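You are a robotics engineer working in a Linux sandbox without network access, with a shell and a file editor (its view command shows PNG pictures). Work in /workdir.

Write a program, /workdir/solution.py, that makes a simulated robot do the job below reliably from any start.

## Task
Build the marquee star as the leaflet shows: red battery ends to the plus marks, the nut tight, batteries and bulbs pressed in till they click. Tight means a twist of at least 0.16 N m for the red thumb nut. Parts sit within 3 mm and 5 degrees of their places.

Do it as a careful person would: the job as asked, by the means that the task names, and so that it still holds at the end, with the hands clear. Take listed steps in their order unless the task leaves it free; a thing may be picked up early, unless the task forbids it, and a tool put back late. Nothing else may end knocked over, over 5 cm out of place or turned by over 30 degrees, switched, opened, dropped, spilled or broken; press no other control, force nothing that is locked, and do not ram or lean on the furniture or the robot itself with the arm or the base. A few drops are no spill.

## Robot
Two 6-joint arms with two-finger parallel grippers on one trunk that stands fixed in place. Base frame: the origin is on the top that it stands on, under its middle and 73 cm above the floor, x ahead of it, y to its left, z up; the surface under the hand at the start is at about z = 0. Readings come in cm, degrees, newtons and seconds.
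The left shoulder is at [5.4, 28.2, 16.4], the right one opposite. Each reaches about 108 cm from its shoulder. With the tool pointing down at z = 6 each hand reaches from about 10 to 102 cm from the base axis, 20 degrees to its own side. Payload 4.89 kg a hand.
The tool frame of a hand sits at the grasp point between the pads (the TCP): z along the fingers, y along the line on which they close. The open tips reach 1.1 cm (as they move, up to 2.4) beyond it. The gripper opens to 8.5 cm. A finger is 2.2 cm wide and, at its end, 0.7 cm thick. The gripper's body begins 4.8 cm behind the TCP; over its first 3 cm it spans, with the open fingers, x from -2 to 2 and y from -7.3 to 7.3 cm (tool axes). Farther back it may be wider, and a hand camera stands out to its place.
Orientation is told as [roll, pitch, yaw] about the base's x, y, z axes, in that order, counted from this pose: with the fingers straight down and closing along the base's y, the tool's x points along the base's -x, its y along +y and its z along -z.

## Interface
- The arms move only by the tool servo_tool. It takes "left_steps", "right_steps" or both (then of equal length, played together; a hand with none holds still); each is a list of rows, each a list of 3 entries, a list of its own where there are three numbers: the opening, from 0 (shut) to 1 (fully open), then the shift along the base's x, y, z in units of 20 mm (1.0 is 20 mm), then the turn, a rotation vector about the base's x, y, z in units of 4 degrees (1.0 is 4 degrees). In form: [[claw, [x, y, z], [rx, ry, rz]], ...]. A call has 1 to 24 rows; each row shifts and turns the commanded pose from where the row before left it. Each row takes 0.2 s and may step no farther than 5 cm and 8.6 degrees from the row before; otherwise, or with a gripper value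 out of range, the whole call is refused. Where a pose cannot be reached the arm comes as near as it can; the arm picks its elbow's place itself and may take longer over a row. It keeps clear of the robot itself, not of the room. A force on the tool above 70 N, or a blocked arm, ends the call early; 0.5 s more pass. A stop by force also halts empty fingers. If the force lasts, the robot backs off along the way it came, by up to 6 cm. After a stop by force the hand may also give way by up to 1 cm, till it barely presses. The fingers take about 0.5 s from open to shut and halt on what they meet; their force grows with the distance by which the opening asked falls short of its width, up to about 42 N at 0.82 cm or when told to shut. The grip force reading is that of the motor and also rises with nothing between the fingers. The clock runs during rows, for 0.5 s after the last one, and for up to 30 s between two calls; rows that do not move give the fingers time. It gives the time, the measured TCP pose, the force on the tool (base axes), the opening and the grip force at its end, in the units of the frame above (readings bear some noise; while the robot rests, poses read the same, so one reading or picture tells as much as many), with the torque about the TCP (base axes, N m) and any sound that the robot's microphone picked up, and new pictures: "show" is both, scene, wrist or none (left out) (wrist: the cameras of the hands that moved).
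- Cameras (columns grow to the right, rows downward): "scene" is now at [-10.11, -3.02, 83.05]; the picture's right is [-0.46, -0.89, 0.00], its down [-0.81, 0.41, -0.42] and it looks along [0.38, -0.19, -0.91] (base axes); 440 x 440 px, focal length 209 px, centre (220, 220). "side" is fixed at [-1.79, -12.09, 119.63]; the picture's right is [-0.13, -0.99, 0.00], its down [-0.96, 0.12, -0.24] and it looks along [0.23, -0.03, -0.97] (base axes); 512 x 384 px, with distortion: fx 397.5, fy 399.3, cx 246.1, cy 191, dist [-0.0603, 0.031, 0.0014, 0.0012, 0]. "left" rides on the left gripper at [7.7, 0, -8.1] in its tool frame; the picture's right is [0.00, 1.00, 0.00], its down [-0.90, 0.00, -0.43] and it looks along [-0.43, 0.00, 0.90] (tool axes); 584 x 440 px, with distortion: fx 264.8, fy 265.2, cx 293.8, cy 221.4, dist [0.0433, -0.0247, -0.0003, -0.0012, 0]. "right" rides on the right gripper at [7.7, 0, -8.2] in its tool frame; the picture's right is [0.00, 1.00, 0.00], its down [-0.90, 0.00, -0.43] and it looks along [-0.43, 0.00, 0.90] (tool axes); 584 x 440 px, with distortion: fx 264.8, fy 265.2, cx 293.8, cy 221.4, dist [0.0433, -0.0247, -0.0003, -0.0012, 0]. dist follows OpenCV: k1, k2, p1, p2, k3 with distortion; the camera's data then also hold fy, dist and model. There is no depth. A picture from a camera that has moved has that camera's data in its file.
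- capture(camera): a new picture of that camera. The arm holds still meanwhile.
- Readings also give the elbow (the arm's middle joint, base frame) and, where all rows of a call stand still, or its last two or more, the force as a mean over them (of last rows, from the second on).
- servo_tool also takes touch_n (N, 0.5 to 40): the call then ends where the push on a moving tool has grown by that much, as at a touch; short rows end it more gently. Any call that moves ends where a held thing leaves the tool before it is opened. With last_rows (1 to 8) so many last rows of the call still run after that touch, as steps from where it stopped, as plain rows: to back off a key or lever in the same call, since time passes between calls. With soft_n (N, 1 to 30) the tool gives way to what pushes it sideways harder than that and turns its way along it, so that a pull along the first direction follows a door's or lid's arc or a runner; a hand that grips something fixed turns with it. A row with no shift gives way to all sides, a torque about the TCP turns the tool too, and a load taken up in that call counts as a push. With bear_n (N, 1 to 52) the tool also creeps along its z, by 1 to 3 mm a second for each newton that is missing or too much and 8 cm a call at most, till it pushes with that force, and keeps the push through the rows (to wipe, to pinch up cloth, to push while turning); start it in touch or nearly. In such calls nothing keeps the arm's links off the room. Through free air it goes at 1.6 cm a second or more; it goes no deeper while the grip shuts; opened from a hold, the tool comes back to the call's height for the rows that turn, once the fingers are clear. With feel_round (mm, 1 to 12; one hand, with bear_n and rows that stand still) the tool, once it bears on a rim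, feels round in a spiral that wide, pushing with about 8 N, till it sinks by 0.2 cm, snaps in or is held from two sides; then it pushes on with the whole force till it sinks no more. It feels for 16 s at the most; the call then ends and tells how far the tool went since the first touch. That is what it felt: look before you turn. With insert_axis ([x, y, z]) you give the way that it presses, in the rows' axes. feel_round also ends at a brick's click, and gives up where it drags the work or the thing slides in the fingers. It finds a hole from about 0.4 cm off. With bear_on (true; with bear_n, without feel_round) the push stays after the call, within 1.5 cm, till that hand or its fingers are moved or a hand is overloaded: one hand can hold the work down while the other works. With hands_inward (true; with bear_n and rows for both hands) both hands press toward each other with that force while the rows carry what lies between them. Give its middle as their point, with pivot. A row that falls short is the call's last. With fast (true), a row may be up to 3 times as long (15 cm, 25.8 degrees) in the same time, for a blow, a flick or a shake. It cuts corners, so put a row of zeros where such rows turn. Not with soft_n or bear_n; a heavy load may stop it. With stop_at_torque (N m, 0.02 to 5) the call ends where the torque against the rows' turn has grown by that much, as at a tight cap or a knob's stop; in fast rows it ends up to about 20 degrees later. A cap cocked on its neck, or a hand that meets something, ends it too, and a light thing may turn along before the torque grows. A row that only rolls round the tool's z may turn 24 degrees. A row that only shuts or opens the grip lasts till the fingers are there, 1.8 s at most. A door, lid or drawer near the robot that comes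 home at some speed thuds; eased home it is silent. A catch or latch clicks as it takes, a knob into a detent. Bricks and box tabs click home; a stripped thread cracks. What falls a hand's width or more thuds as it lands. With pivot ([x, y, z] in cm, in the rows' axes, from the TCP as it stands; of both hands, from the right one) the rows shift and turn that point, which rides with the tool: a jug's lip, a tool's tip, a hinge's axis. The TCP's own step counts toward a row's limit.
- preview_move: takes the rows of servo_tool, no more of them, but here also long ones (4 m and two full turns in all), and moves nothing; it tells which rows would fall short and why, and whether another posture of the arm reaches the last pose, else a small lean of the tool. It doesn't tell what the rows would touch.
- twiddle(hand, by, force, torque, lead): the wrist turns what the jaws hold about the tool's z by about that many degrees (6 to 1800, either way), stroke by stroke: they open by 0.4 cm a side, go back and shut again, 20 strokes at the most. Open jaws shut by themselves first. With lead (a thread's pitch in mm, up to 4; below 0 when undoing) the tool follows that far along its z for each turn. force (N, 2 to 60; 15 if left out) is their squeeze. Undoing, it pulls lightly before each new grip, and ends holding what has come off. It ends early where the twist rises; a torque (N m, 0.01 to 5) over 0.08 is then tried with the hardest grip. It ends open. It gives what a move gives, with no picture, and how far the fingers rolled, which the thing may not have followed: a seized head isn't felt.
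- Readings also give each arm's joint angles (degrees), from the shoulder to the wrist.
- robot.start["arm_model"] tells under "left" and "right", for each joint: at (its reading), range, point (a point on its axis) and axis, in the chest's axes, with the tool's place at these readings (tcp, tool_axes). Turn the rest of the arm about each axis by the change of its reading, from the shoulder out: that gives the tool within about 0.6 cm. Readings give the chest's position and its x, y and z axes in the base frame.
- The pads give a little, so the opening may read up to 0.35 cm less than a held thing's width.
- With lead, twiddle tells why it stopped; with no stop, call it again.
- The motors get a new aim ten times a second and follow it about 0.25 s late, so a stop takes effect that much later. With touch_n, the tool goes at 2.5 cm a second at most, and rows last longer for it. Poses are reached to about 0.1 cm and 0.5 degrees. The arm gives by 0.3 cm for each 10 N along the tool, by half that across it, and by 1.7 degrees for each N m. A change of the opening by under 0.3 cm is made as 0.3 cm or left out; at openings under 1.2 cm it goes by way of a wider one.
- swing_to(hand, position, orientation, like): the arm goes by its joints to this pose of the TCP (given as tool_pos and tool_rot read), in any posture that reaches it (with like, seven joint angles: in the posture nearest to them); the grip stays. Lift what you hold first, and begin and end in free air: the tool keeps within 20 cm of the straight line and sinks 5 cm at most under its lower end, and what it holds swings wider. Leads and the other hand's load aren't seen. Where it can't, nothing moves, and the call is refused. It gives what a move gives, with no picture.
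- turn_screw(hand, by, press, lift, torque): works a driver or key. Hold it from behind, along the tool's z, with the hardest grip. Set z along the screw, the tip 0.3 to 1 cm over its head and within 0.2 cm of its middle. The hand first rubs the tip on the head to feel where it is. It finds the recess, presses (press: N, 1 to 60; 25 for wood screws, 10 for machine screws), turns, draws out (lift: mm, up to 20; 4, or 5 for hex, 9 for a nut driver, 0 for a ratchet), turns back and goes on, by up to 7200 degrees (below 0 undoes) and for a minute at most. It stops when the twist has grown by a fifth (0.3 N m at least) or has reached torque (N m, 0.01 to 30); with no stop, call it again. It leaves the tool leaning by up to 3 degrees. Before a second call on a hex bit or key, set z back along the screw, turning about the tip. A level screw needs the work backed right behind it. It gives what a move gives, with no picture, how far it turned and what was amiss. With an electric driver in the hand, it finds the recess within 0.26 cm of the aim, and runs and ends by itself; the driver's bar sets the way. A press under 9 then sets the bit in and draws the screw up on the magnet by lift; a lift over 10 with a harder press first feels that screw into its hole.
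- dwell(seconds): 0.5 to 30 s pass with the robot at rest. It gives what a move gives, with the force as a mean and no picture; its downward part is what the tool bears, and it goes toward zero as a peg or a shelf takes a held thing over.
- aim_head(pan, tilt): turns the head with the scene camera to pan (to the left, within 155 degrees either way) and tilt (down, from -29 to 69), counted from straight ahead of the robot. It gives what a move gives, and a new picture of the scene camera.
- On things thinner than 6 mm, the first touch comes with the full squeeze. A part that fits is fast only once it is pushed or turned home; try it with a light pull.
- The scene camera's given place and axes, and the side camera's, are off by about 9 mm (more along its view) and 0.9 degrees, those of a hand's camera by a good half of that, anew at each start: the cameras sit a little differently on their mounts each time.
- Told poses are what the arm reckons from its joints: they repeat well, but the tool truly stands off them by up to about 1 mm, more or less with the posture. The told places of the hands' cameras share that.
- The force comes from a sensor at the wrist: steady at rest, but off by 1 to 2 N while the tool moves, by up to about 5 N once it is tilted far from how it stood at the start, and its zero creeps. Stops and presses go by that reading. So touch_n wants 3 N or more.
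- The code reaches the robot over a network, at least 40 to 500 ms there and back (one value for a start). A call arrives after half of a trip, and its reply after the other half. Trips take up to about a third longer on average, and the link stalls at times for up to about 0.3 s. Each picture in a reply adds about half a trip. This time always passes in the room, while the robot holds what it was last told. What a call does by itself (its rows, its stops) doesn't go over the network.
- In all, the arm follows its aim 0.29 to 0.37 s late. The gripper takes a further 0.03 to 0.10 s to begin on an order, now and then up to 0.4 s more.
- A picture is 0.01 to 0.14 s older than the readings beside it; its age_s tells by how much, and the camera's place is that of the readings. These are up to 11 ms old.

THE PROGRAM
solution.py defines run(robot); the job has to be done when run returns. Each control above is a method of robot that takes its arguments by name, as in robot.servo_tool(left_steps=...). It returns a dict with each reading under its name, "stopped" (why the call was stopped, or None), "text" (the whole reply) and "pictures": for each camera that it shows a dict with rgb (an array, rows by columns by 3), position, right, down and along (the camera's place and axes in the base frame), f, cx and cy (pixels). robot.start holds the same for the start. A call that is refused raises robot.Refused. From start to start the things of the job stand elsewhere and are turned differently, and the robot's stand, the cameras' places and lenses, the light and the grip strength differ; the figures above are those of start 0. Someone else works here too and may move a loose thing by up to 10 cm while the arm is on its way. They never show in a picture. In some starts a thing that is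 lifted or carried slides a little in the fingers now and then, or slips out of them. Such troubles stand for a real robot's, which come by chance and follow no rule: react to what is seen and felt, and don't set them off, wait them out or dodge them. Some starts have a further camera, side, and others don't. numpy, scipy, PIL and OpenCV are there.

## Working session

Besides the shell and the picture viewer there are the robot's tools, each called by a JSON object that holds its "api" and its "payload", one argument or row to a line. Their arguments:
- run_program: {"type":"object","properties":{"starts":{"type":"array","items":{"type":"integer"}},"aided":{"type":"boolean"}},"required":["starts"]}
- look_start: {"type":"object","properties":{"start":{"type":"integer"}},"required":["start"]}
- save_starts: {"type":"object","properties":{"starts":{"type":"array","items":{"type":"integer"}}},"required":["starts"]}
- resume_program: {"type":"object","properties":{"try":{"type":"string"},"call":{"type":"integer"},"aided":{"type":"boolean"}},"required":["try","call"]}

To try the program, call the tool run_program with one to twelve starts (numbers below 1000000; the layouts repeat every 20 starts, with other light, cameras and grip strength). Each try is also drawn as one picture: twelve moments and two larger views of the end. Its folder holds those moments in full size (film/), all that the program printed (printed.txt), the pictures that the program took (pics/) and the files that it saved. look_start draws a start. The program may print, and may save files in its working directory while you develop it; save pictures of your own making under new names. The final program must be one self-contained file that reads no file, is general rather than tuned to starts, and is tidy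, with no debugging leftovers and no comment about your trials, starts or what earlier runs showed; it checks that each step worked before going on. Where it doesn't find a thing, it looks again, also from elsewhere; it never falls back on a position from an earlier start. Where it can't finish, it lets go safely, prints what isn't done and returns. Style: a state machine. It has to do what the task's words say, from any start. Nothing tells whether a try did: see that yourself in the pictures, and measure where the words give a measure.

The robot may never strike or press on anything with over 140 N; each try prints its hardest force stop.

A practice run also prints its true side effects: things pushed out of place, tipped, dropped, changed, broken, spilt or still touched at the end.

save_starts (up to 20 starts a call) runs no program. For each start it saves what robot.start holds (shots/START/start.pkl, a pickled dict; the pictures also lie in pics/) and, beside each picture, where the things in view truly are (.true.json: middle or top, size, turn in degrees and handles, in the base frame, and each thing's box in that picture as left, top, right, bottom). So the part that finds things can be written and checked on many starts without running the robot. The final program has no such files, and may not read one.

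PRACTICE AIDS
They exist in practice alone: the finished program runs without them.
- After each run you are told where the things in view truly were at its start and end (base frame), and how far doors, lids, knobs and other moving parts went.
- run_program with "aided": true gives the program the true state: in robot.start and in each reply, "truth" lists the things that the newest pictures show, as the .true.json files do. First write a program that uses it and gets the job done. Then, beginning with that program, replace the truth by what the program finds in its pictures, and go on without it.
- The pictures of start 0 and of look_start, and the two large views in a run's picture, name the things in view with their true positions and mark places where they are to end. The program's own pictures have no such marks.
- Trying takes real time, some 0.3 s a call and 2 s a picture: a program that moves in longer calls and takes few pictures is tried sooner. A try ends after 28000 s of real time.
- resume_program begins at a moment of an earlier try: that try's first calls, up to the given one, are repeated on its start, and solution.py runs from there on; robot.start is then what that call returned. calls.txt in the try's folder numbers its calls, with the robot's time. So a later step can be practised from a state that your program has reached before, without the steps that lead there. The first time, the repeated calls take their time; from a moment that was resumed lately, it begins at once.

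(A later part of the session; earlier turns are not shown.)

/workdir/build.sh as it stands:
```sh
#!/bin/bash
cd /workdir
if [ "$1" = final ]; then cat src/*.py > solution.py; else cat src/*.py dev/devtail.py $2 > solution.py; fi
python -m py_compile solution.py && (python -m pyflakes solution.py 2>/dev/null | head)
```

{"api": "run_program", "payload": {
  "starts": [400,402,405,408,409,411,413,415,417,418,328,317]
}}

```text
start 400: the program ran to its end; ended at 1213 s after 500 calls; force stops 1, the hardest at 76 N; side effects: none; picture: runs/053_start400/film.png
truly, at the start (base frame, cm): battery keeper middle [20.2, 10.5, 1.9], turned -90.0 degrees; star face middle [24.4, -63.1, 1.8], turned 93.0 degrees; glitter rosette middle [47.9, 1.5, 1.4], turned -110.0 degrees; teal battery middle [38.0, -10.6, 1.6], turned 167.0 degrees; teal battery middle [22.5, 20.5, 0.7], turned -47.0 degrees; red thumb nut middle [45.6, 14.0, 1.6], turned -40.0 degrees; red bulb middle [11.2, -3.7, 0.9], turned -80.0 degrees; red bulb middle [22.1, 0.9, 1.8], turned 172.0 degrees; red bulb middle [23.2, -3.2, 1.8], turned 99.0 degrees; red bulb middle [40.1, 6.1, 1.8], turned 25.0 degrees; red bulb middle [10.4, -0.3, 0.9], turned 39.0 degrees; gold bulb middle [37.5, -4.9, 1.8], turned -113.0 degrees; gold bulb middle [25.4, 16.7, 0.9], turned 161.0 degrees; gold bulb middle [35.5, 22.7, 0.9], turned -175.0 degrees; gold bulb middle [18.5, 6.2, 1.8], turned 144.0 degrees; gold bulb middle [34.8, 11.5, 1.8], turned 174.0 degrees
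truly, at the end (base frame, cm): battery keeper middle [28.2, -26.8, 3.0], turned -91.0 degrees; star face middle [27.1, -27.5, 4.2], turned 125.0 degrees; glitter rosette middle [28.1, -26.8, 5.5], turned -140.0 degrees; teal battery middle [26.1, -26.9, 2.1], turned -92.0 degrees; teal battery middle [30.3, -26.9, 2.1], turned -90.0 degrees; red thumb nut middle [28.2, -26.9, 6.6], turned -134.0 degrees; red bulb middle [23.7, -23.5, 4.0], turned -88.0 degrees; red bulb middle [30.0, -21.6, 4.0], turned 73.0 degrees; red bulb middle [23.6, -30.1, 4.0], turned 79.0 degrees; red bulb middle [29.9, -32.2, 4.0], turned 76.0 degrees; red bulb middle [33.8, -26.9, 4.0], turned -150.0 degrees; gold bulb middle [20.5, -32.3, 4.0], turned -17.0 degrees; gold bulb middle [20.6, -21.3, 4.0], turned 76.0 degrees; gold bulb middle [37.6, -27.0, 4.0], turned 42.0 degrees; gold bulb middle [31.0, -35.8, 4.0], turned 74.0 degrees; gold bulb middle [31.2, -18.0, 4.0], turned 150.0 degrees
The star is built.

start 402: the program ran to its end; ended at 1178 s after 510 calls; force stops 0; side effects: none; picture: runs/053_start402/film.png
truly, at the start (base frame, cm): battery keeper middle [25.2, 5.5, 1.9], turned -90.0 degrees; star face middle [25.4, -65.4, 1.8], turned 40.0 degrees; glitter rosette middle [52.1, -3.3, 1.4], turned 136.0 degrees; teal battery middle [43.1, -1.0, 1.6], turned -77.0 degrees; teal battery middle [34.1, 9.5, 1.6], turned 171.0 degrees; red thumb nut middle [43.2, 18.2, 0.7], turned 179.0 degrees; red bulb middle [35.8, 3.6, 1.8], turned 169.0 degrees; red bulb middle [21.6, 15.2, 0.9], turned 15.0 degrees; red bulb middle [17.1, -0.4, 0.9], turned 150.0 degrees; red bulb middle [49.2, -9.8, 1.8], turned 94.0 degrees; red bulb middle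 [53.8, 6.2, 1.8], turned 65.0 degrees; gold bulb middle [30.3, -6.2, 1.8], turned 140.0 degrees; gold bulb middle [34.5, 16.0, 0.9], turned 109.0 degrees; gold bulb middle [42.7, -11.9, 1.8], turned 45.0 degrees; gold bulb middle [19.2, -18.9, 1.3], turned 127.0 degrees; gold bulb middle [43.0, 13.9, 0.9], turned 129.0 degrees
truly, at the end (base frame, cm): battery keeper middle [33.3, -31.9, 3.0], turned -91.0 degrees; star face middle [32.3, -31.2, 4.2], turned 53.0 degrees; glitter rosette middle [33.2, -31.9, 5.5], turned 104.0 degrees; teal battery middle [31.2, -31.9, 2.1], turned -92.0 degrees; teal battery middle [35.4, -32.0, 2.1], turned -92.0 degrees; red thumb nut middle [33.3, -32.0, 6.6], turned 100.0 degrees; red bulb middle [38.9, -32.1, 4.0], turned 61.0 degrees; red bulb middle [34.9, -37.3, 4.0], turned 75.0 degrees; red bulb middle [28.8, -28.6, 4.0], turned 31.0 degrees; red bulb middle [28.7, -35.1, 4.0], turned 61.0 degrees; red bulb middle [35.1, -26.7, 4.0], turned 76.0 degrees; gold bulb middle [36.4, -23.1, 4.0], turned 76.0 degrees; gold bulb middle [25.8, -26.3, 4.0], turned 92.0 degrees; gold bulb middle [25.5, -37.3, 4.0], turned 104.0 degrees; gold bulb middle [42.7, -32.2, 4.0], turned 75.0 degrees; gold bulb middle [36.0, -41.0, 4.0], turned -162.0 degrees
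The star is built.

start 405: the program ran to its end; ended at 1674 s after 652 calls; force stops 0; side effects: none; picture: runs/053_start405/film.png
truly, at the start (base frame, cm): battery keeper middle [25.2, 25.5, 1.9], turned -90.0 degrees; star face middle [29.4, -48.5, 1.8], turned 106.0 degrees; glitter rosette middle [40.3, 11.4, 1.4], turned -177.0 degrees; teal battery middle [18.5, 17.9, 1.3], turned 164.0 degrees; teal battery middle [15.0, 0.2, 0.7], turned 57.0 degrees; red thumb nut middle [28.2, 11.1, 1.6], turned 54.0 degrees; red bulb middle [27.1, 29.9, 1.8], turned 99.0 degrees; red bulb middle [43.4, 35.2, 0.9], turned -174.0 degrees; red bulb middle [36.5, 23.6, 1.8], turned 169.0 degrees; red bulb middle [47.5, 8.5, 1.8], turned 55.0 degrees; red bulb middle [46.6, 28.8, 1.8], turned 135.0 degrees; gold bulb middle [31.0, 33.3, 0.9], turned -82.0 degrees; gold bulb middle [49.8, 31.1, 1.2], turned 125.0 degrees; gold bulb middle [41.8, 27.5, 1.8], turned -84.0 degrees; gold bulb middle [52.7, 16.5, 1.8], turned -98.0 degrees; gold bulb middle [21.6, 10.6, 1.8], turned -119.0 degrees
truly, at the end (base frame, cm): battery keeper middle [33.1, -11.9, 3.0], turned 89.0 degrees; star face middle [32.0, -12.6, 4.2], turned 126.0 degrees; glitter rosette middle [33.0, -11.9, 5.5], turned 157.0 degrees; teal battery middle [35.2, -12.0, 2.1], turned -90.0 degrees; teal battery middle [31.0, -11.9, 2.1], turned -90.0 degrees; red thumb nut middle [33.1, -12.0, 6.6], turned 12.0 degrees; red bulb middle [38.7, -12.0, 4.0], turned 163.0 degrees; red bulb middle [28.6, -8.6, 4.0], turned 92.0 degrees; red bulb middle [34.9, -6.6, 4.0], turned 71.0 degrees; red bulb middle [28.6, -15.2, 4.0], turned 62.0 degrees; red bulb middle [34.8,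 -17.3, 4.0], turned 97.0 degrees; gold bulb middle [25.5, -6.4, 4.0], turned 72.0 degrees; gold bulb middle [36.1, -3.0, 4.0], turned -14.0 degrees; gold bulb middle [42.5, -12.0, 4.0], turned 13.0 degrees; gold bulb middle [36.0, -20.9, 4.0], turned 92.0 degrees; gold bulb middle [25.5, -17.4, 4.0], turned 44.0 degrees
keeper: the right arm was stopped as it rose: the held thing left the tool
The star is built.

start 408: the program ran to its end; ended at 1637 s after 658 calls; force stops 0; side effects: none; picture: runs/053_start408/film.png
truly, at the start (base frame, cm): battery keeper middle [20.2, 5.5, 1.9], turned -90.0 degrees; star face middle [24.9, -64.4, 1.8], turned 95.0 degrees; glitter rosette middle [45.9, 8.2, 1.4], turned 87.0 degrees; teal battery middle [28.4, 3.2, 1.6], turned 154.0 degrees; teal battery middle [14.9, 2.9, 1.6], turned -92.0 degrees; red thumb nut middle [38.2, 1.5, 1.6], turned 20.0 degrees; red bulb middle [37.6, -7.0, 1.8], turned 37.0 degrees; red bulb middle [22.5, 14.2, 0.9], turned 85.0 degrees; red bulb middle [47.5, -6.8, 1.8], turned 63.0 degrees; red bulb middle [14.1, -1.4, 1.3], turned 120.0 degrees; red bulb middle [41.2, -10.1, 1.8], turned -62.0 degrees; gold bulb middle [36.7, 10.8, 1.3], turned 136.0 degrees; gold bulb middle [44.4, -2.7, 1.8], turned 26.0 degrees; gold bulb middle [44.1, 2.8, 1.8], turned -28.0 degrees; gold bulb middle [29.7, 13.8, 0.9], turned 58.0 degrees; gold bulb middle [13.1, -15.4, 0.9], turned -159.0 degrees
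truly, at the end (base frame, cm): battery keeper middle [28.2, -32.2, 3.0], turned 91.0 degrees; star face middle [27.1, -32.9, 4.2], turned 126.0 degrees; glitter rosette middle [28.2, -32.2, 5.5], turned 89.0 degrees; teal battery middle [30.3, -32.2, 2.1], turned -90.0 degrees; teal battery middle [26.1, -32.2, 2.1], turned -90.0 degrees; red thumb nut middle [28.2, -32.2, 6.6], turned -26.0 degrees; red bulb middle [29.9, -37.5, 4.0], turned 103.0 degrees; red bulb middle [23.6, -28.9, 4.0], turned 61.0 degrees; red bulb middle [33.8, -32.2, 4.0], turned 61.0 degrees; red bulb middle [29.9, -26.8, 4.0], turned 105.0 degrees; red bulb middle [23.7, -35.5, 4.0], turned 75.0 degrees; gold bulb middle [31.1, -23.2, 4.0], turned 29.0 degrees; gold bulb middle [37.6, -32.1, 4.0], turned 31.0 degrees; gold bulb middle [20.6, -37.7, 4.0], turned 73.0 degrees; gold bulb middle [31.1, -41.1, 4.0], turned 105.0 degrees; gold bulb middle [20.6, -26.7, 4.0], turned 59.0 degrees
first battery: the battery is not in its place
first battery: the battery is not in its place
keeper: the right arm was stopped as it rose: the held thing left the tool
The star is built.

start 409: the program ran to its end; ended at 1421 s after 512 calls; force stops 0; side effects: none; picture: runs/053_start409/film.png
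truly, at the start (base frame, cm): battery keeper middle [25.2, 15.5, 1.9], turned -90.0 degrees; star face middle [30.6, -55.6, 1.8], turned 103.0 degrees; glitter rosette middle [26.0, 10.5, 1.4], turned -105.0 degrees; teal battery middle [18.8, -12.9, 0.7], turned 93.0 degrees; teal battery middle [18.5, 23.6, 0.7], turned 51.0 degrees; red thumb nut middle [39.7, 1.5, 1.6], turned 1.0 degrees; red bulb middle [45.3, 0.7, 1.8], turned 94.0 degrees; red bulb middle [40.5, 23.6, 0.9], turned 47.0 degrees; red bulb middle [38.7, 27.6, 0.9], turned 115.0 degrees; red bulb middle [31.7, 23.0, 0.9], turned 34.0 degrees; red bulb middle [44.6, 14.7, 1.8], turned 111.0 degrees; gold bulb middle [42.8, 21.7, 0.9], turned 112.0 degrees; gold bulb middle [48.3, 22.8, 0.9], turned 100.0 degrees; gold bulb middle [26.2, 2.5, 1.8], turned -117.0 degrees; gold bulb middle [34.8, 25.6, 0.9], turned 159.0 degrees; gold bulb middle [47.3, 8.8, 1.8], turned -119.0 degrees
truly, at the end (base frame, cm): battery keeper middle [33.3, -21.9, 3.0], turned -89.0 degrees; star face middle [32.4, -22.7, 4.2], turned 127.0 degrees; glitter rosette middle [33.3, -21.9, 5.5], turned -83.0 degrees; teal battery middle [35.4, -21.9, 2.1], turned -91.0 degrees; teal battery middle [31.2, -22.0, 2.1], turned -89.0 degrees; red thumb nut middle [33.3, -21.9, 6.6], turned -91.0 degrees; red bulb middle [28.8, -18.7, 4.0], turned 61.0 degrees; red bulb middle [38.9, -21.9, 4.0], turned 59.0 degrees; red bulb middle [35.0, -16.6, 4.0], turned 75.0 degrees; red bulb middle [35.1, -27.3, 4.0], turned -90.0 degrees; red bulb middle [28.8, -25.3, 4.0], turned 29.0 degrees; gold bulb middle [25.7, -16.5, 4.0], turned -30.0 degrees; gold bulb middle [42.7, -21.9, 4.0], turned -14.0 degrees; gold bulb middle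 [25.8, -27.5, 4.0], turned 83.0 degrees; gold bulb middle [36.2, -13.0, 4.0], turned 103.0 degrees; gold bulb middle [36.3, -30.9, 4.0], turned 107.0 degrees
keeper: the right arm was stopped as it rose: the held thing left the tool
The star is built.

start 411: the program ran to its end; ended at 1416 s after 527 calls; force stops 1, the hardest at 72 N; side effects: none; picture: runs/053_start411/film.png
truly, at the start (base frame, cm): battery keeper middle [25.2, 15.5, 1.9], turned -90.0 degrees; star face middle [29.1, -56.3, 1.8], turned 114.0 degrees; glitter rosette middle [41.5, 28.5, 0.5], turned 168.0 degrees; teal battery middle [19.9, 2.7, 1.6], turned 64.0 degrees; teal battery middle [27.0, 0.1, 1.6], turned 72.0 degrees; red thumb nut middle [30.6, 20.9, 0.9], turned 102.0 degrees; red bulb middle [37.6, 22.1, 0.9], turned 47.0 degrees; red bulb middle [47.7, 16.5, 1.8], turned -154.0 degrees; red bulb middle [42.8, 13.4, 1.8], turned -47.0 degrees; red bulb middle [48.7, -0.2, 1.8], turned -112.0 degrees; red bulb middle [33.1, 10.1, 1.8], turned 3.0 degrees; gold bulb middle [29.0, 26.4, 0.9], turned 84.0 degrees; gold bulb middle [22.4, 20.7, 1.3], turned 127.0 degrees; gold bulb middle [44.1, 7.1, 1.8], turned -79.0 degrees; gold bulb middle [43.9, 1.7, 1.8], turned -122.0 degrees; gold bulb middle [32.6, 15.7, 1.8], turned 152.0 degrees
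truly, at the end (base frame, cm): battery keeper middle [33.2, -22.0, 3.0], turned -90.0 degrees; star face middle [32.2, -22.7, 4.2], turned 123.0 degrees; glitter rosette middle [33.3, -22.0, 5.5], turned 105.0 degrees; teal battery middle [35.3, -22.1, 2.1], turned -93.0 degrees; teal battery middle [31.1, -21.9, 2.2], turned -92.0 degrees; red thumb nut middle [33.2, -22.0, 6.6], turned 74.0 degrees; red bulb middle [35.2, -16.8, 4.0], turned 104.0 degrees; red bulb middle [28.8, -18.6, 4.0], turned 59.0 degrees; red bulb middle [34.7, -27.4, 4.0], turned 104.0 degrees; red bulb middle [28.6, -25.1, 4.0], turned 31.0 degrees; red bulb middle [38.8, -22.3, 4.0], turned 29.0 degrees; gold bulb middle [25.8, -16.2, 4.0], turned 75.0 degrees; gold bulb middle [36.5, -13.2, 4.0], turned 74.0 degrees; gold bulb middle [35.8, -31.1, 4.0], turned 44.0 degrees; gold bulb middle [25.4, -27.2, 4.0], turned 44.0 degrees; gold bulb middle [42.6, -22.4, 4.0], turned 30.0 degrees
The star is built.

start 413: the program ran to its end; ended at 1328 s after 538 calls; force stops 0; side effects: none; picture: runs/053_start413/film.png
truly, at the start (base frame, cm): battery keeper middle [25.2, 15.5, 1.9], turned -90.0 degrees; star face middle [31.9, -55.0, 1.8], turned -54.0 degrees; glitter rosette middle [34.2, 11.0, 1.4], turned 91.0 degrees; teal battery middle [18.7, -3.2, 1.3], turned -1.0 degrees; teal battery middle [47.8, -4.5, 1.6], turned -170.0 degrees; red thumb nut middle [48.1, 1.0, 1.6], turned -163.0 degrees; red bulb middle [22.8, 9.7, 1.8], turned 147.0 degrees; red bulb middle [45.6, 21.3, 0.9], turned 99.0 degrees; red bulb middle [33.9, -1.0, 1.8], turned 169.0 degrees; red bulb middle [52.7, 15.3, 1.8], turned 93.0 degrees; red bulb middle [26.7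, -2.5, 1.8], turned 110.0 degrees; gold bulb middle [18.7, 5.3, 0.9], turned 170.0 degrees; gold bulb middle [40.7, 12.4, 1.8], turned -137.0 degrees; gold bulb middle [43.5, 8.1, 1.8], turned -146.0 degrees; gold bulb middle [29.5, 20.8, 1.3], turned 133.0 degrees; gold bulb middle [23.4, 20.5, 1.3], turned 92.0 degrees
truly, at the end (base frame, cm): battery keeper middle [33.3, -22.0, 3.0], turned -89.0 degrees; star face middle [34.5, -21.9, 4.2], turned -89.0 degrees; glitter rosette middle [33.3, -21.9, 5.5], turned 53.0 degrees; teal battery middle [35.4, -21.9, 2.1], turned -89.0 degrees; teal battery middle [31.2, -22.0, 2.1], turned -88.0 degrees; red thumb nut middle [33.3, -22.0, 6.6], turned 138.0 degrees; red bulb middle [38.9, -21.8, 4.0], turned 64.0 degrees; red bulb middle [34.9, -16.6, 4.0], turned -45.0 degrees; red bulb middle [28.7, -18.8, 4.0], turned 31.0 degrees; red bulb middle [35.1, -27.3, 4.0], turned 105.0 degrees; red bulb middle [28.8, -25.3, 4.0], turned 50.0 degrees; gold bulb middle [25.8, -27.6, 4.0], turned 132.0 degrees; gold bulb middle [25.6, -16.6, 4.0], turned 44.0 degrees; gold bulb middle [36.4, -30.8, 4.0], turned 106.0 degrees; gold bulb middle [36.0, -13.0, 4.0], turned 75.0 degrees; gold bulb middle [42.7, -21.8, 4.0], turned 46.0 degrees
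The star is built.

start 415: the program ran to its end; ended at 1540 s after 586 calls; force stops 0; side effects: none; picture: runs/053_start415/film.png
truly, at the start (base frame, cm): battery keeper middle [25.2, 15.5, 1.9], turned -90.0 degrees; star face middle [27.8, -50.8, 1.8], turned -89.0 degrees; glitter rosette middle [45.5, -2.6, 1.4], turned -178.0 degrees; teal battery middle [26.8, 8.0, 1.6], turned -103.0 degrees; teal battery middle [41.5, 25.3, 0.7], turned 67.0 degrees; red thumb nut middle [52.4, 12.4, 1.6], turned 157.0 degrees; red bulb middle [42.4, 14.7, 1.8], turned -19.0 degrees; red bulb middle [28.5, 20.7, 1.3], turned 103.0 degrees; red bulb middle [53.1, 3.3, 1.8], turned 143.0 degrees; red bulb middle [33.7, 6.5, 1.8], turned -57.0 degrees; red bulb middle [46.7, 7.2, 1.8], turned -40.0 degrees; gold bulb middle [19.2, 2.5, 1.3], turned -128.0 degrees; gold bulb middle [53.6, 22.0, 0.9], turned 54.0 degrees; gold bulb middle [19.4, 19.3, 1.7], turned -146.0 degrees; gold bulb middle [19.6, 23.4, 0.9], turned 140.0 degrees; gold bulb middle [34.8, 18.8, 1.8], turned 49.0 degrees
truly, at the end (base frame, cm): battery keeper middle [33.1, -21.9, 3.0], turned -89.0 degrees; star face middle [34.4, -21.9, 4.2], turned -90.0 degrees; glitter rosette middle [33.1, -21.9, 5.5], turned 161.0 degrees; teal battery middle [31.0, -21.9, 2.1], turned -90.0 degrees; teal battery middle [35.2, -21.9, 2.1], turned -90.0 degrees; red thumb nut middle [33.1, -21.9, 6.6], turned 103.0 degrees; red bulb middle [38.7, -21.9, 4.0], turned 106.0 degrees; red bulb middle [34.8, -16.6, 4.0], turned 76.0 degrees; red bulb middle [34.9, -27.2, 4.0], turned 119.0 degrees; red bulb middle [28.6, -18.7, 4.0], turned 91.0 degrees; red bulb middle [28.6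, -25.2, 4.0], turned 63.0 degrees; gold bulb middle [25.5, -16.4, 4.0], turned 104.0 degrees; gold bulb middle [25.6, -27.5, 4.0], turned -166.0 degrees; gold bulb middle [36.0, -13.0, 4.0], turned 63.0 degrees; gold bulb middle [36.1, -30.8, 4.0], turned 75.0 degrees; gold bulb middle [42.5, -21.9, 4.0], turned 60.0 degrees
second battery: the fingers did not close on the battery as expected
The star is built.

start 417: the program ran to its end; ended at 1340 s after 507 calls; force stops 0; side effects: none; picture: runs/053_start417/film.png
truly, at the start (base frame, cm): battery keeper middle [25.2, 15.5, 1.9], turned -90.0 degrees; star face middle [34.1, -59.8, 1.8], turned -61.0 degrees; glitter rosette middle [47.6, 3.0, 1.4], turned -140.0 degrees; teal battery middle [25.6, 9.7, 1.6], turned -9.0 degrees; teal battery middle [22.2, 19.8, 1.6], turned 0.0 degrees; red thumb nut middle [48.0, 28.8, 0.7], turned 132.0 degrees; red bulb middle [44.7, -3.8, 1.8], turned 91.0 degrees; red bulb middle [28.8, 21.7, 0.9], turned 49.0 degrees; red bulb middle [15.5, -1.5, 0.9], turned -111.0 degrees; red bulb middle [51.2, 15.1, 1.8], turned 44.0 degrees; red bulb middle [18.4, 6.7, 0.9], turned 169.0 degrees; gold bulb middle [45.2, 9.8, 1.8], turned 18.0 degrees; gold bulb middle [37.4, 25.6, 0.9], turned 62.0 degrees; gold bulb middle [43.5, 26.1, 0.9], turned 72.0 degrees; gold bulb middle [31.9, 4.5, 1.8], turned 157.0 degrees; gold bulb middle [26.5, 26.3, 0.9], turned 141.0 degrees
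truly, at the end (base frame, cm): battery keeper middle [33.4, -22.1, 3.0], turned -87.0 degrees; star face middle [34.6, -22.0, 4.2], turned -90.0 degrees; glitter rosette middle [33.4, -22.0, 5.5], turned -172.0 degrees; teal battery middle [31.3, -22.0, 2.1], turned -90.0 degrees; teal battery middle [35.5, -22.1, 2.1], turned -89.0 degrees; red thumb nut middle [33.4, -22.0, 6.6], turned 57.0 degrees; red bulb middle [28.8, -18.7, 4.0], turned 58.0 degrees; red bulb middle [35.1, -16.7, 4.0], turned 103.0 degrees; red bulb middle [28.8, -25.3, 4.0], turned -144.0 degrees; red bulb middle [35.1, -27.4, 4.0], turned 89.0 degrees; red bulb middle [39.0, -22.1, 4.0], turned 164.0 degrees; gold bulb middle [25.7, -27.5, 4.0], turned 76.0 degrees; gold bulb middle [36.2, -31.0, 4.0], turned 102.0 degrees; gold bulb middle [25.8, -16.5, 4.0], turned 105.0 degrees; gold bulb middle [36.3, -13.1, 4.0], turned 75.0 degrees; gold bulb middle [42.8, -22.1, 4.0], turned 135.0 degrees
The star is built.

start 418: the program ran to its end; ended at 1435 s after 603 calls; force stops 0; side effects: none; picture: runs/053_start418/film.png
truly, at the start (base frame, cm): battery keeper middle [25.2, 10.5, 1.9], turned -90.0 degrees; star face middle [27.2, -58.1, 1.8], turned 15.0 degrees; glitter rosette middle [44.1, -9.4, 1.4], turned -99.0 degrees; teal battery middle [19.9, 14.7, 1.6], turned -98.0 degrees; teal battery middle [42.5, 4.3, 1.6], turned 20.0 degrees; red thumb nut middle [18.9, -4.3, 1.0], turned -71.0 degrees; red bulb middle [36.2, 4.7, 1.8], turned -80.0 degrees; red bulb middle [29.9, 20.5, 0.9], turned 51.0 degrees; red bulb middle [51.1, -1.8, 1.8], turned 170.0 degrees; red bulb middle [33.7, -0.6, 1.8], turned -41.0 degrees; red bulb middle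 [27.5, -8.0, 1.8], turned -124.0 degrees; gold bulb middle [52.4, 3.7, 1.8], turned 48.0 degrees; gold bulb middle [31.0, 16.1, 1.2], turned 59.0 degrees; gold bulb middle [29.3, -3.1, 1.8], turned -136.0 degrees; gold bulb middle [39.0, 19.6, 0.9], turned 9.0 degrees; gold bulb middle [48.0, -0.1, 1.8], turned -19.0 degrees
truly, at the end (base frame, cm): battery keeper middle [33.3, -26.9, 3.0], turned -90.0 degrees; star face middle [33.7, -25.7, 4.2], turned -17.0 degrees; glitter rosette middle [33.3, -26.9, 5.5], turned -147.0 degrees; teal battery middle [35.4, -26.9, 2.1], turned -89.0 degrees; teal battery middle [31.2, -27.0, 2.1], turned -89.0 degrees; red thumb nut middle [33.3, -27.0, 6.6], turned 179.0 degrees; red bulb middle [35.0, -21.6, 4.0], turned 75.0 degrees; red bulb middle [35.1, -32.3, 4.0], turned 105.0 degrees; red bulb middle [28.7, -23.7, 4.0], turned 73.0 degrees; red bulb middle [38.9, -26.9, 4.0], turned 90.0 degrees; red bulb middle [28.8, -30.3, 4.0], turned 33.0 degrees; gold bulb middle [36.4, -35.9, 4.0], turned 100.0 degrees; gold bulb middle [36.1, -18.0, 4.0], turned 135.0 degrees; gold bulb middle [42.7, -26.8, 4.0], turned 76.0 degrees; gold bulb middle [25.6, -21.6, 4.0], turned 106.0 degrees; gold bulb middle [25.8, -32.6, 4.0], turned 1.0 degrees
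rosette: the rosette did not go down into its place
The star is built.

start 328: the program ran to its end; ended at 1436 s after 610 calls; force stops 0; side effects: none; picture: runs/053_start328/film.png
truly, at the start (base frame, cm): battery keeper middle [20.2, 5.5, 1.9], turned -90.0 degrees; star face middle [24.9, -64.4, 1.8], turned 95.0 degrees; glitter rosette middle [45.9, 8.2, 1.4], turned 87.0 degrees; teal battery middle [28.4, 3.2, 1.6], turned 154.0 degrees; teal battery middle [14.9, 2.9, 1.6], turned -92.0 degrees; red thumb nut middle [38.2, 1.5, 1.6], turned 20.0 degrees; red bulb middle [37.6, -7.0, 1.8], turned 37.0 degrees; red bulb middle [22.5, 14.2, 0.9], turned 85.0 degrees; red bulb middle [47.5, -6.8, 1.8], turned 63.0 degrees; red bulb middle [14.1, -1.4, 1.3], turned 120.0 degrees; red bulb middle [41.2, -10.1, 1.8], turned -62.0 degrees; gold bulb middle [36.7, 10.8, 1.3], turned 136.0 degrees; gold bulb middle [44.4, -2.7, 1.8], turned 26.0 degrees; gold bulb middle [44.1, 2.8, 1.8], turned -28.0 degrees; gold bulb middle [29.7, 13.9, 0.9], turned 58.0 degrees; gold bulb middle [13.1, -15.3, 0.9], turned -159.0 degrees
truly, at the end (base frame, cm): battery keeper middle [28.2, -31.8, 3.0], turned -89.0 degrees; star face middle [27.2, -32.5, 4.2], turned 127.0 degrees; glitter rosette middle [28.2, -31.8, 5.5], turned 88.0 degrees; teal battery middle [30.3, -31.9, 2.1], turned -91.0 degrees; teal battery middle [26.1, -31.9, 2.1], turned -90.0 degrees; red thumb nut middle [28.2, -31.9, 6.6], turned -32.0 degrees; red bulb middle [30.0, -37.2, 4.0], turned 102.0 degrees; red bulb middle [23.6, -28.6, 4.0], turned 64.0 degrees; red bulb middle [33.8, -31.8, 4.0], turned 60.0 degrees; red bulb middle [29.9, -26.5, 4.0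], turned 106.0 degrees; red bulb middle [23.7, -35.2, 4.0], turned 76.0 degrees; gold bulb middle [31.0, -22.9, 4.0], turned 31.0 degrees; gold bulb middle [37.6, -31.8, 4.0], turned 45.0 degrees; gold bulb middle [20.6, -37.5, 4.0], turned 74.0 degrees; gold bulb middle [31.2, -40.8, 4.0], turned 104.0 degrees; gold bulb middle [20.5, -26.4, 4.0], turned 45.0 degrees
The star is built.

start 317: the program ran to its end; ended at 1479 s after 513 calls; force stops 1, the hardest at 70 N; side effects: none; picture: runs/053_start317/film.png
truly, at the start (base frame, cm): battery keeper middle [25.2, 15.5, 1.9], turned -90.0 degrees; star face middle [34.1, -59.8, 1.8], turned -60.0 degrees; glitter rosette middle [47.6, 3.0, 1.4], turned -140.0 degrees; teal battery middle [25.6, 9.7, 1.6], turned -9.0 degrees; teal battery middle [22.2, 19.8, 1.6], turned 0.0 degrees; red thumb nut middle [48.0, 28.8, 0.7], turned 132.0 degrees; red bulb middle [44.7, -3.8, 1.8], turned 91.0 degrees; red bulb middle [28.8, 21.7, 0.9], turned 49.0 degrees; red bulb middle [15.5, -1.5, 0.9], turned -111.0 degrees; red bulb middle [51.2, 15.1, 1.8], turned 44.0 degrees; red bulb middle [18.4, 6.7, 0.9], turned 169.0 degrees; gold bulb middle [45.2, 9.8, 1.8], turned 18.0 degrees; gold bulb middle [37.4, 25.6, 0.9], turned 62.0 degrees; gold bulb middle [43.5, 26.2, 0.9], turned 72.0 degrees; gold bulb middle [31.9, 4.5, 1.8], turned 157.0 degrees; gold bulb middle [26.5, 26.3, 0.9], turned 141.0 degrees
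truly, at the end (base frame, cm): battery keeper middle [33.3, -21.9, 3.0], turned -91.0 degrees; star face middle [34.5, -21.9, 4.2], turned -90.0 degrees; glitter rosette middle [33.2, -21.9, 5.5], turned -170.0 degrees; teal battery middle [31.2, -22.0, 2.2], turned -90.0 degrees; teal battery middle [35.4, -21.9, 2.1], turned -90.0 degrees; red thumb nut middle [33.3, -21.9, 6.6], turned 54.0 degrees; red bulb middle [28.7, -18.7, 4.0], turned 63.0 degrees; red bulb middle [35.0, -16.6, 4.0], turned 106.0 degrees; red bulb middle [28.8, -25.3, 4.0], turned -142.0 degrees; red bulb middle [35.0, -27.3, 4.0], turned 92.0 degrees; red bulb middle [38.9, -21.9, 4.0], turned 153.0 degrees; gold bulb middle [25.7, -27.5, 4.0], turned 77.0 degrees; gold bulb middle [36.2, -30.9, 4.0], turned 103.0 degrees; gold bulb middle [25.6, -16.5, 4.0], turned 105.0 degrees; gold bulb middle [36.1, -13.0, 4.0], turned 77.0 degrees; gold bulb middle [42.7, -21.9, 4.0], turned 46.0 degrees
The star is built.
```

```bash
cd /workdir; ls runs/053_start400; head -5 runs/053_start400/calls.txt | cut -c1-400; for s in 400 411 317 405 408 409; do echo == $s; grep -n -i -E "stop|left the" runs/053_start$s/calls.txt | grep -v -i "as much as was asked" | cut -c1-260 | head -20; done
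```

```text
calls.txt
film
film.png
pics
printed.txt
solution.py
1 4.3 s servo_tool
2 6.9 s servo_tool
3 7.0 s preview_move
4 10.1 s servo_tool
5 10.4 s preview_move
== 400
== 411
== 317
== 405
== 408
== 409
```

```bash
cd /workdir && ls runs/053_start400/pics | head; ls runs/053_start400/film; sed -n 60,130p runs/053_start409/calls.txt | tr '\n' ';'; cat runs/053_start409/printed.txt
```

```text
000_left.json
000_left.png
000_right.json
000_right.png
000_scene.json
000_scene.png
000_side.json
000_side.png
005_left.json
005_left.png
00_0s.png
01_42s.png
02_95s.png
03_124s.png
04_175s.png
05_247s.png
06_348s.png
07_559s.png
08_785s.png
09_918s.png
10_1076s.png
11_1213s.png
60 146.0 s servo_tool;61 146.6 s preview_move;62 150.2 s servo_tool;63 152.3 s servo_tool;64 153.8 s preview_move;65 157.6 s servo_tool;66 159.0 s servo_tool;67 162.6 s servo_tool;68 164.8 s servo_tool;69 167.2 s servo_tool;70 167.8 s preview_move;71 173.7 s servo_tool;72 175.9 s servo_tool;73 181.7 s servo_tool;74 183.2 s servo_tool;75 184.6 s servo_tool;76 186.8 s servo_tool;77 187.4 s preview_move;78 192.0 s servo_tool;79 194.1 s servo_tool;80 195.2 s preview_move;81 197.7 s servo_tool;82 199.1 s servo_tool;83 202.7 s servo_tool;84 204.2 s servo_tool;85 206.6 s servo_tool;86 207.1 s preview_move;87 212.9 s servo_tool;88 214.9 s servo_tool;89 216.8 s servo_tool;90 222.6 s servo_tool;91 224.5 s servo_tool;92 226.0 s servo_tool;93 228.5 s servo_tool;94 228.9 s preview_move;95 233.5 s servo_tool;96 236.6 s servo_tool;97 238.4 s servo_tool;98 240.6 s servo_tool;99 241.9 s preview_move;100 246.3 s servo_tool;101 248.4 s servo_tool;102 250.4 s preview_move;103 253.0 s servo_tool;104 254.5 s servo_tool;105 258.1 s servo_tool;106 259.6 s servo_tool;107 264.0 s servo_tool;108 264.4 s preview_move;109 268.7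 s servo_tool;110 273.2 s servo_tool;111 275.7 s servo_tool;112 278.4 s servo_tool;113 279.6 s servo_tool;114 280.1 s preview_move;115 283.9 s servo_tool;116 289.4 s servo_tool;117 292.0 s servo_tool;118 292.6 s preview_move;119 297.3 s servo_tool;120 303.1 s servo_tool;121 304.6 s servo_tool;122 306.0 s servo_tool;123 308.2 s servo_tool;124 309.4 s preview_move;125 312.0 s servo_tool;126 314.0 s servo_tool;127 316.0 s preview_move;128 318.4 s servo_tool;129 319.9 s servo_tool;130 323.5 s servo_tool;keeper: the right arm was stopped as it rose: the held thing left the tool
The star is built.
```

View /workdir/runs/053_start409/film.png

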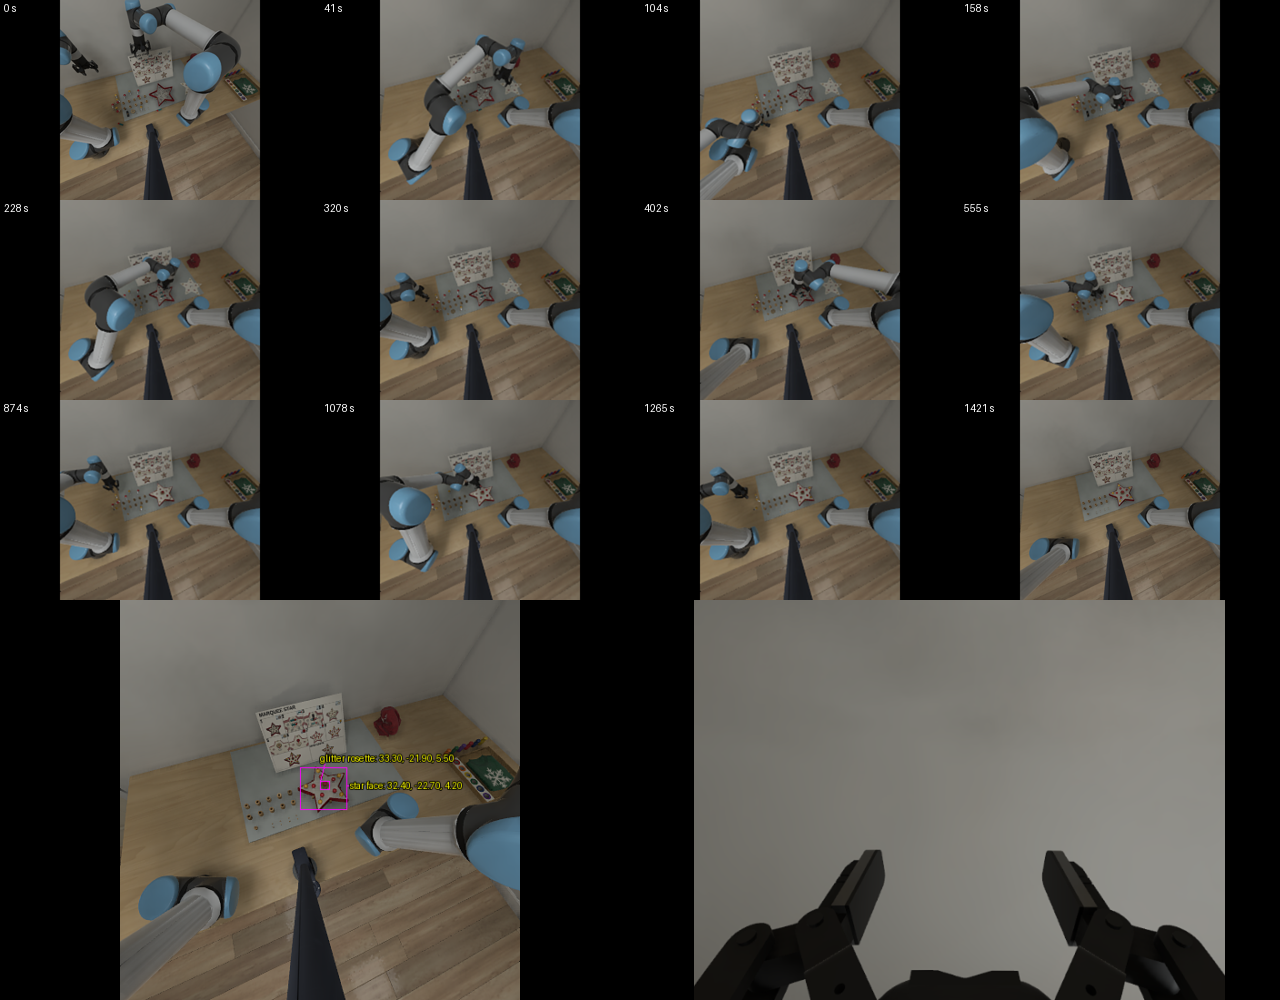

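```bash
cd /workdir && ./build.sh
```

```text
(no output)
```

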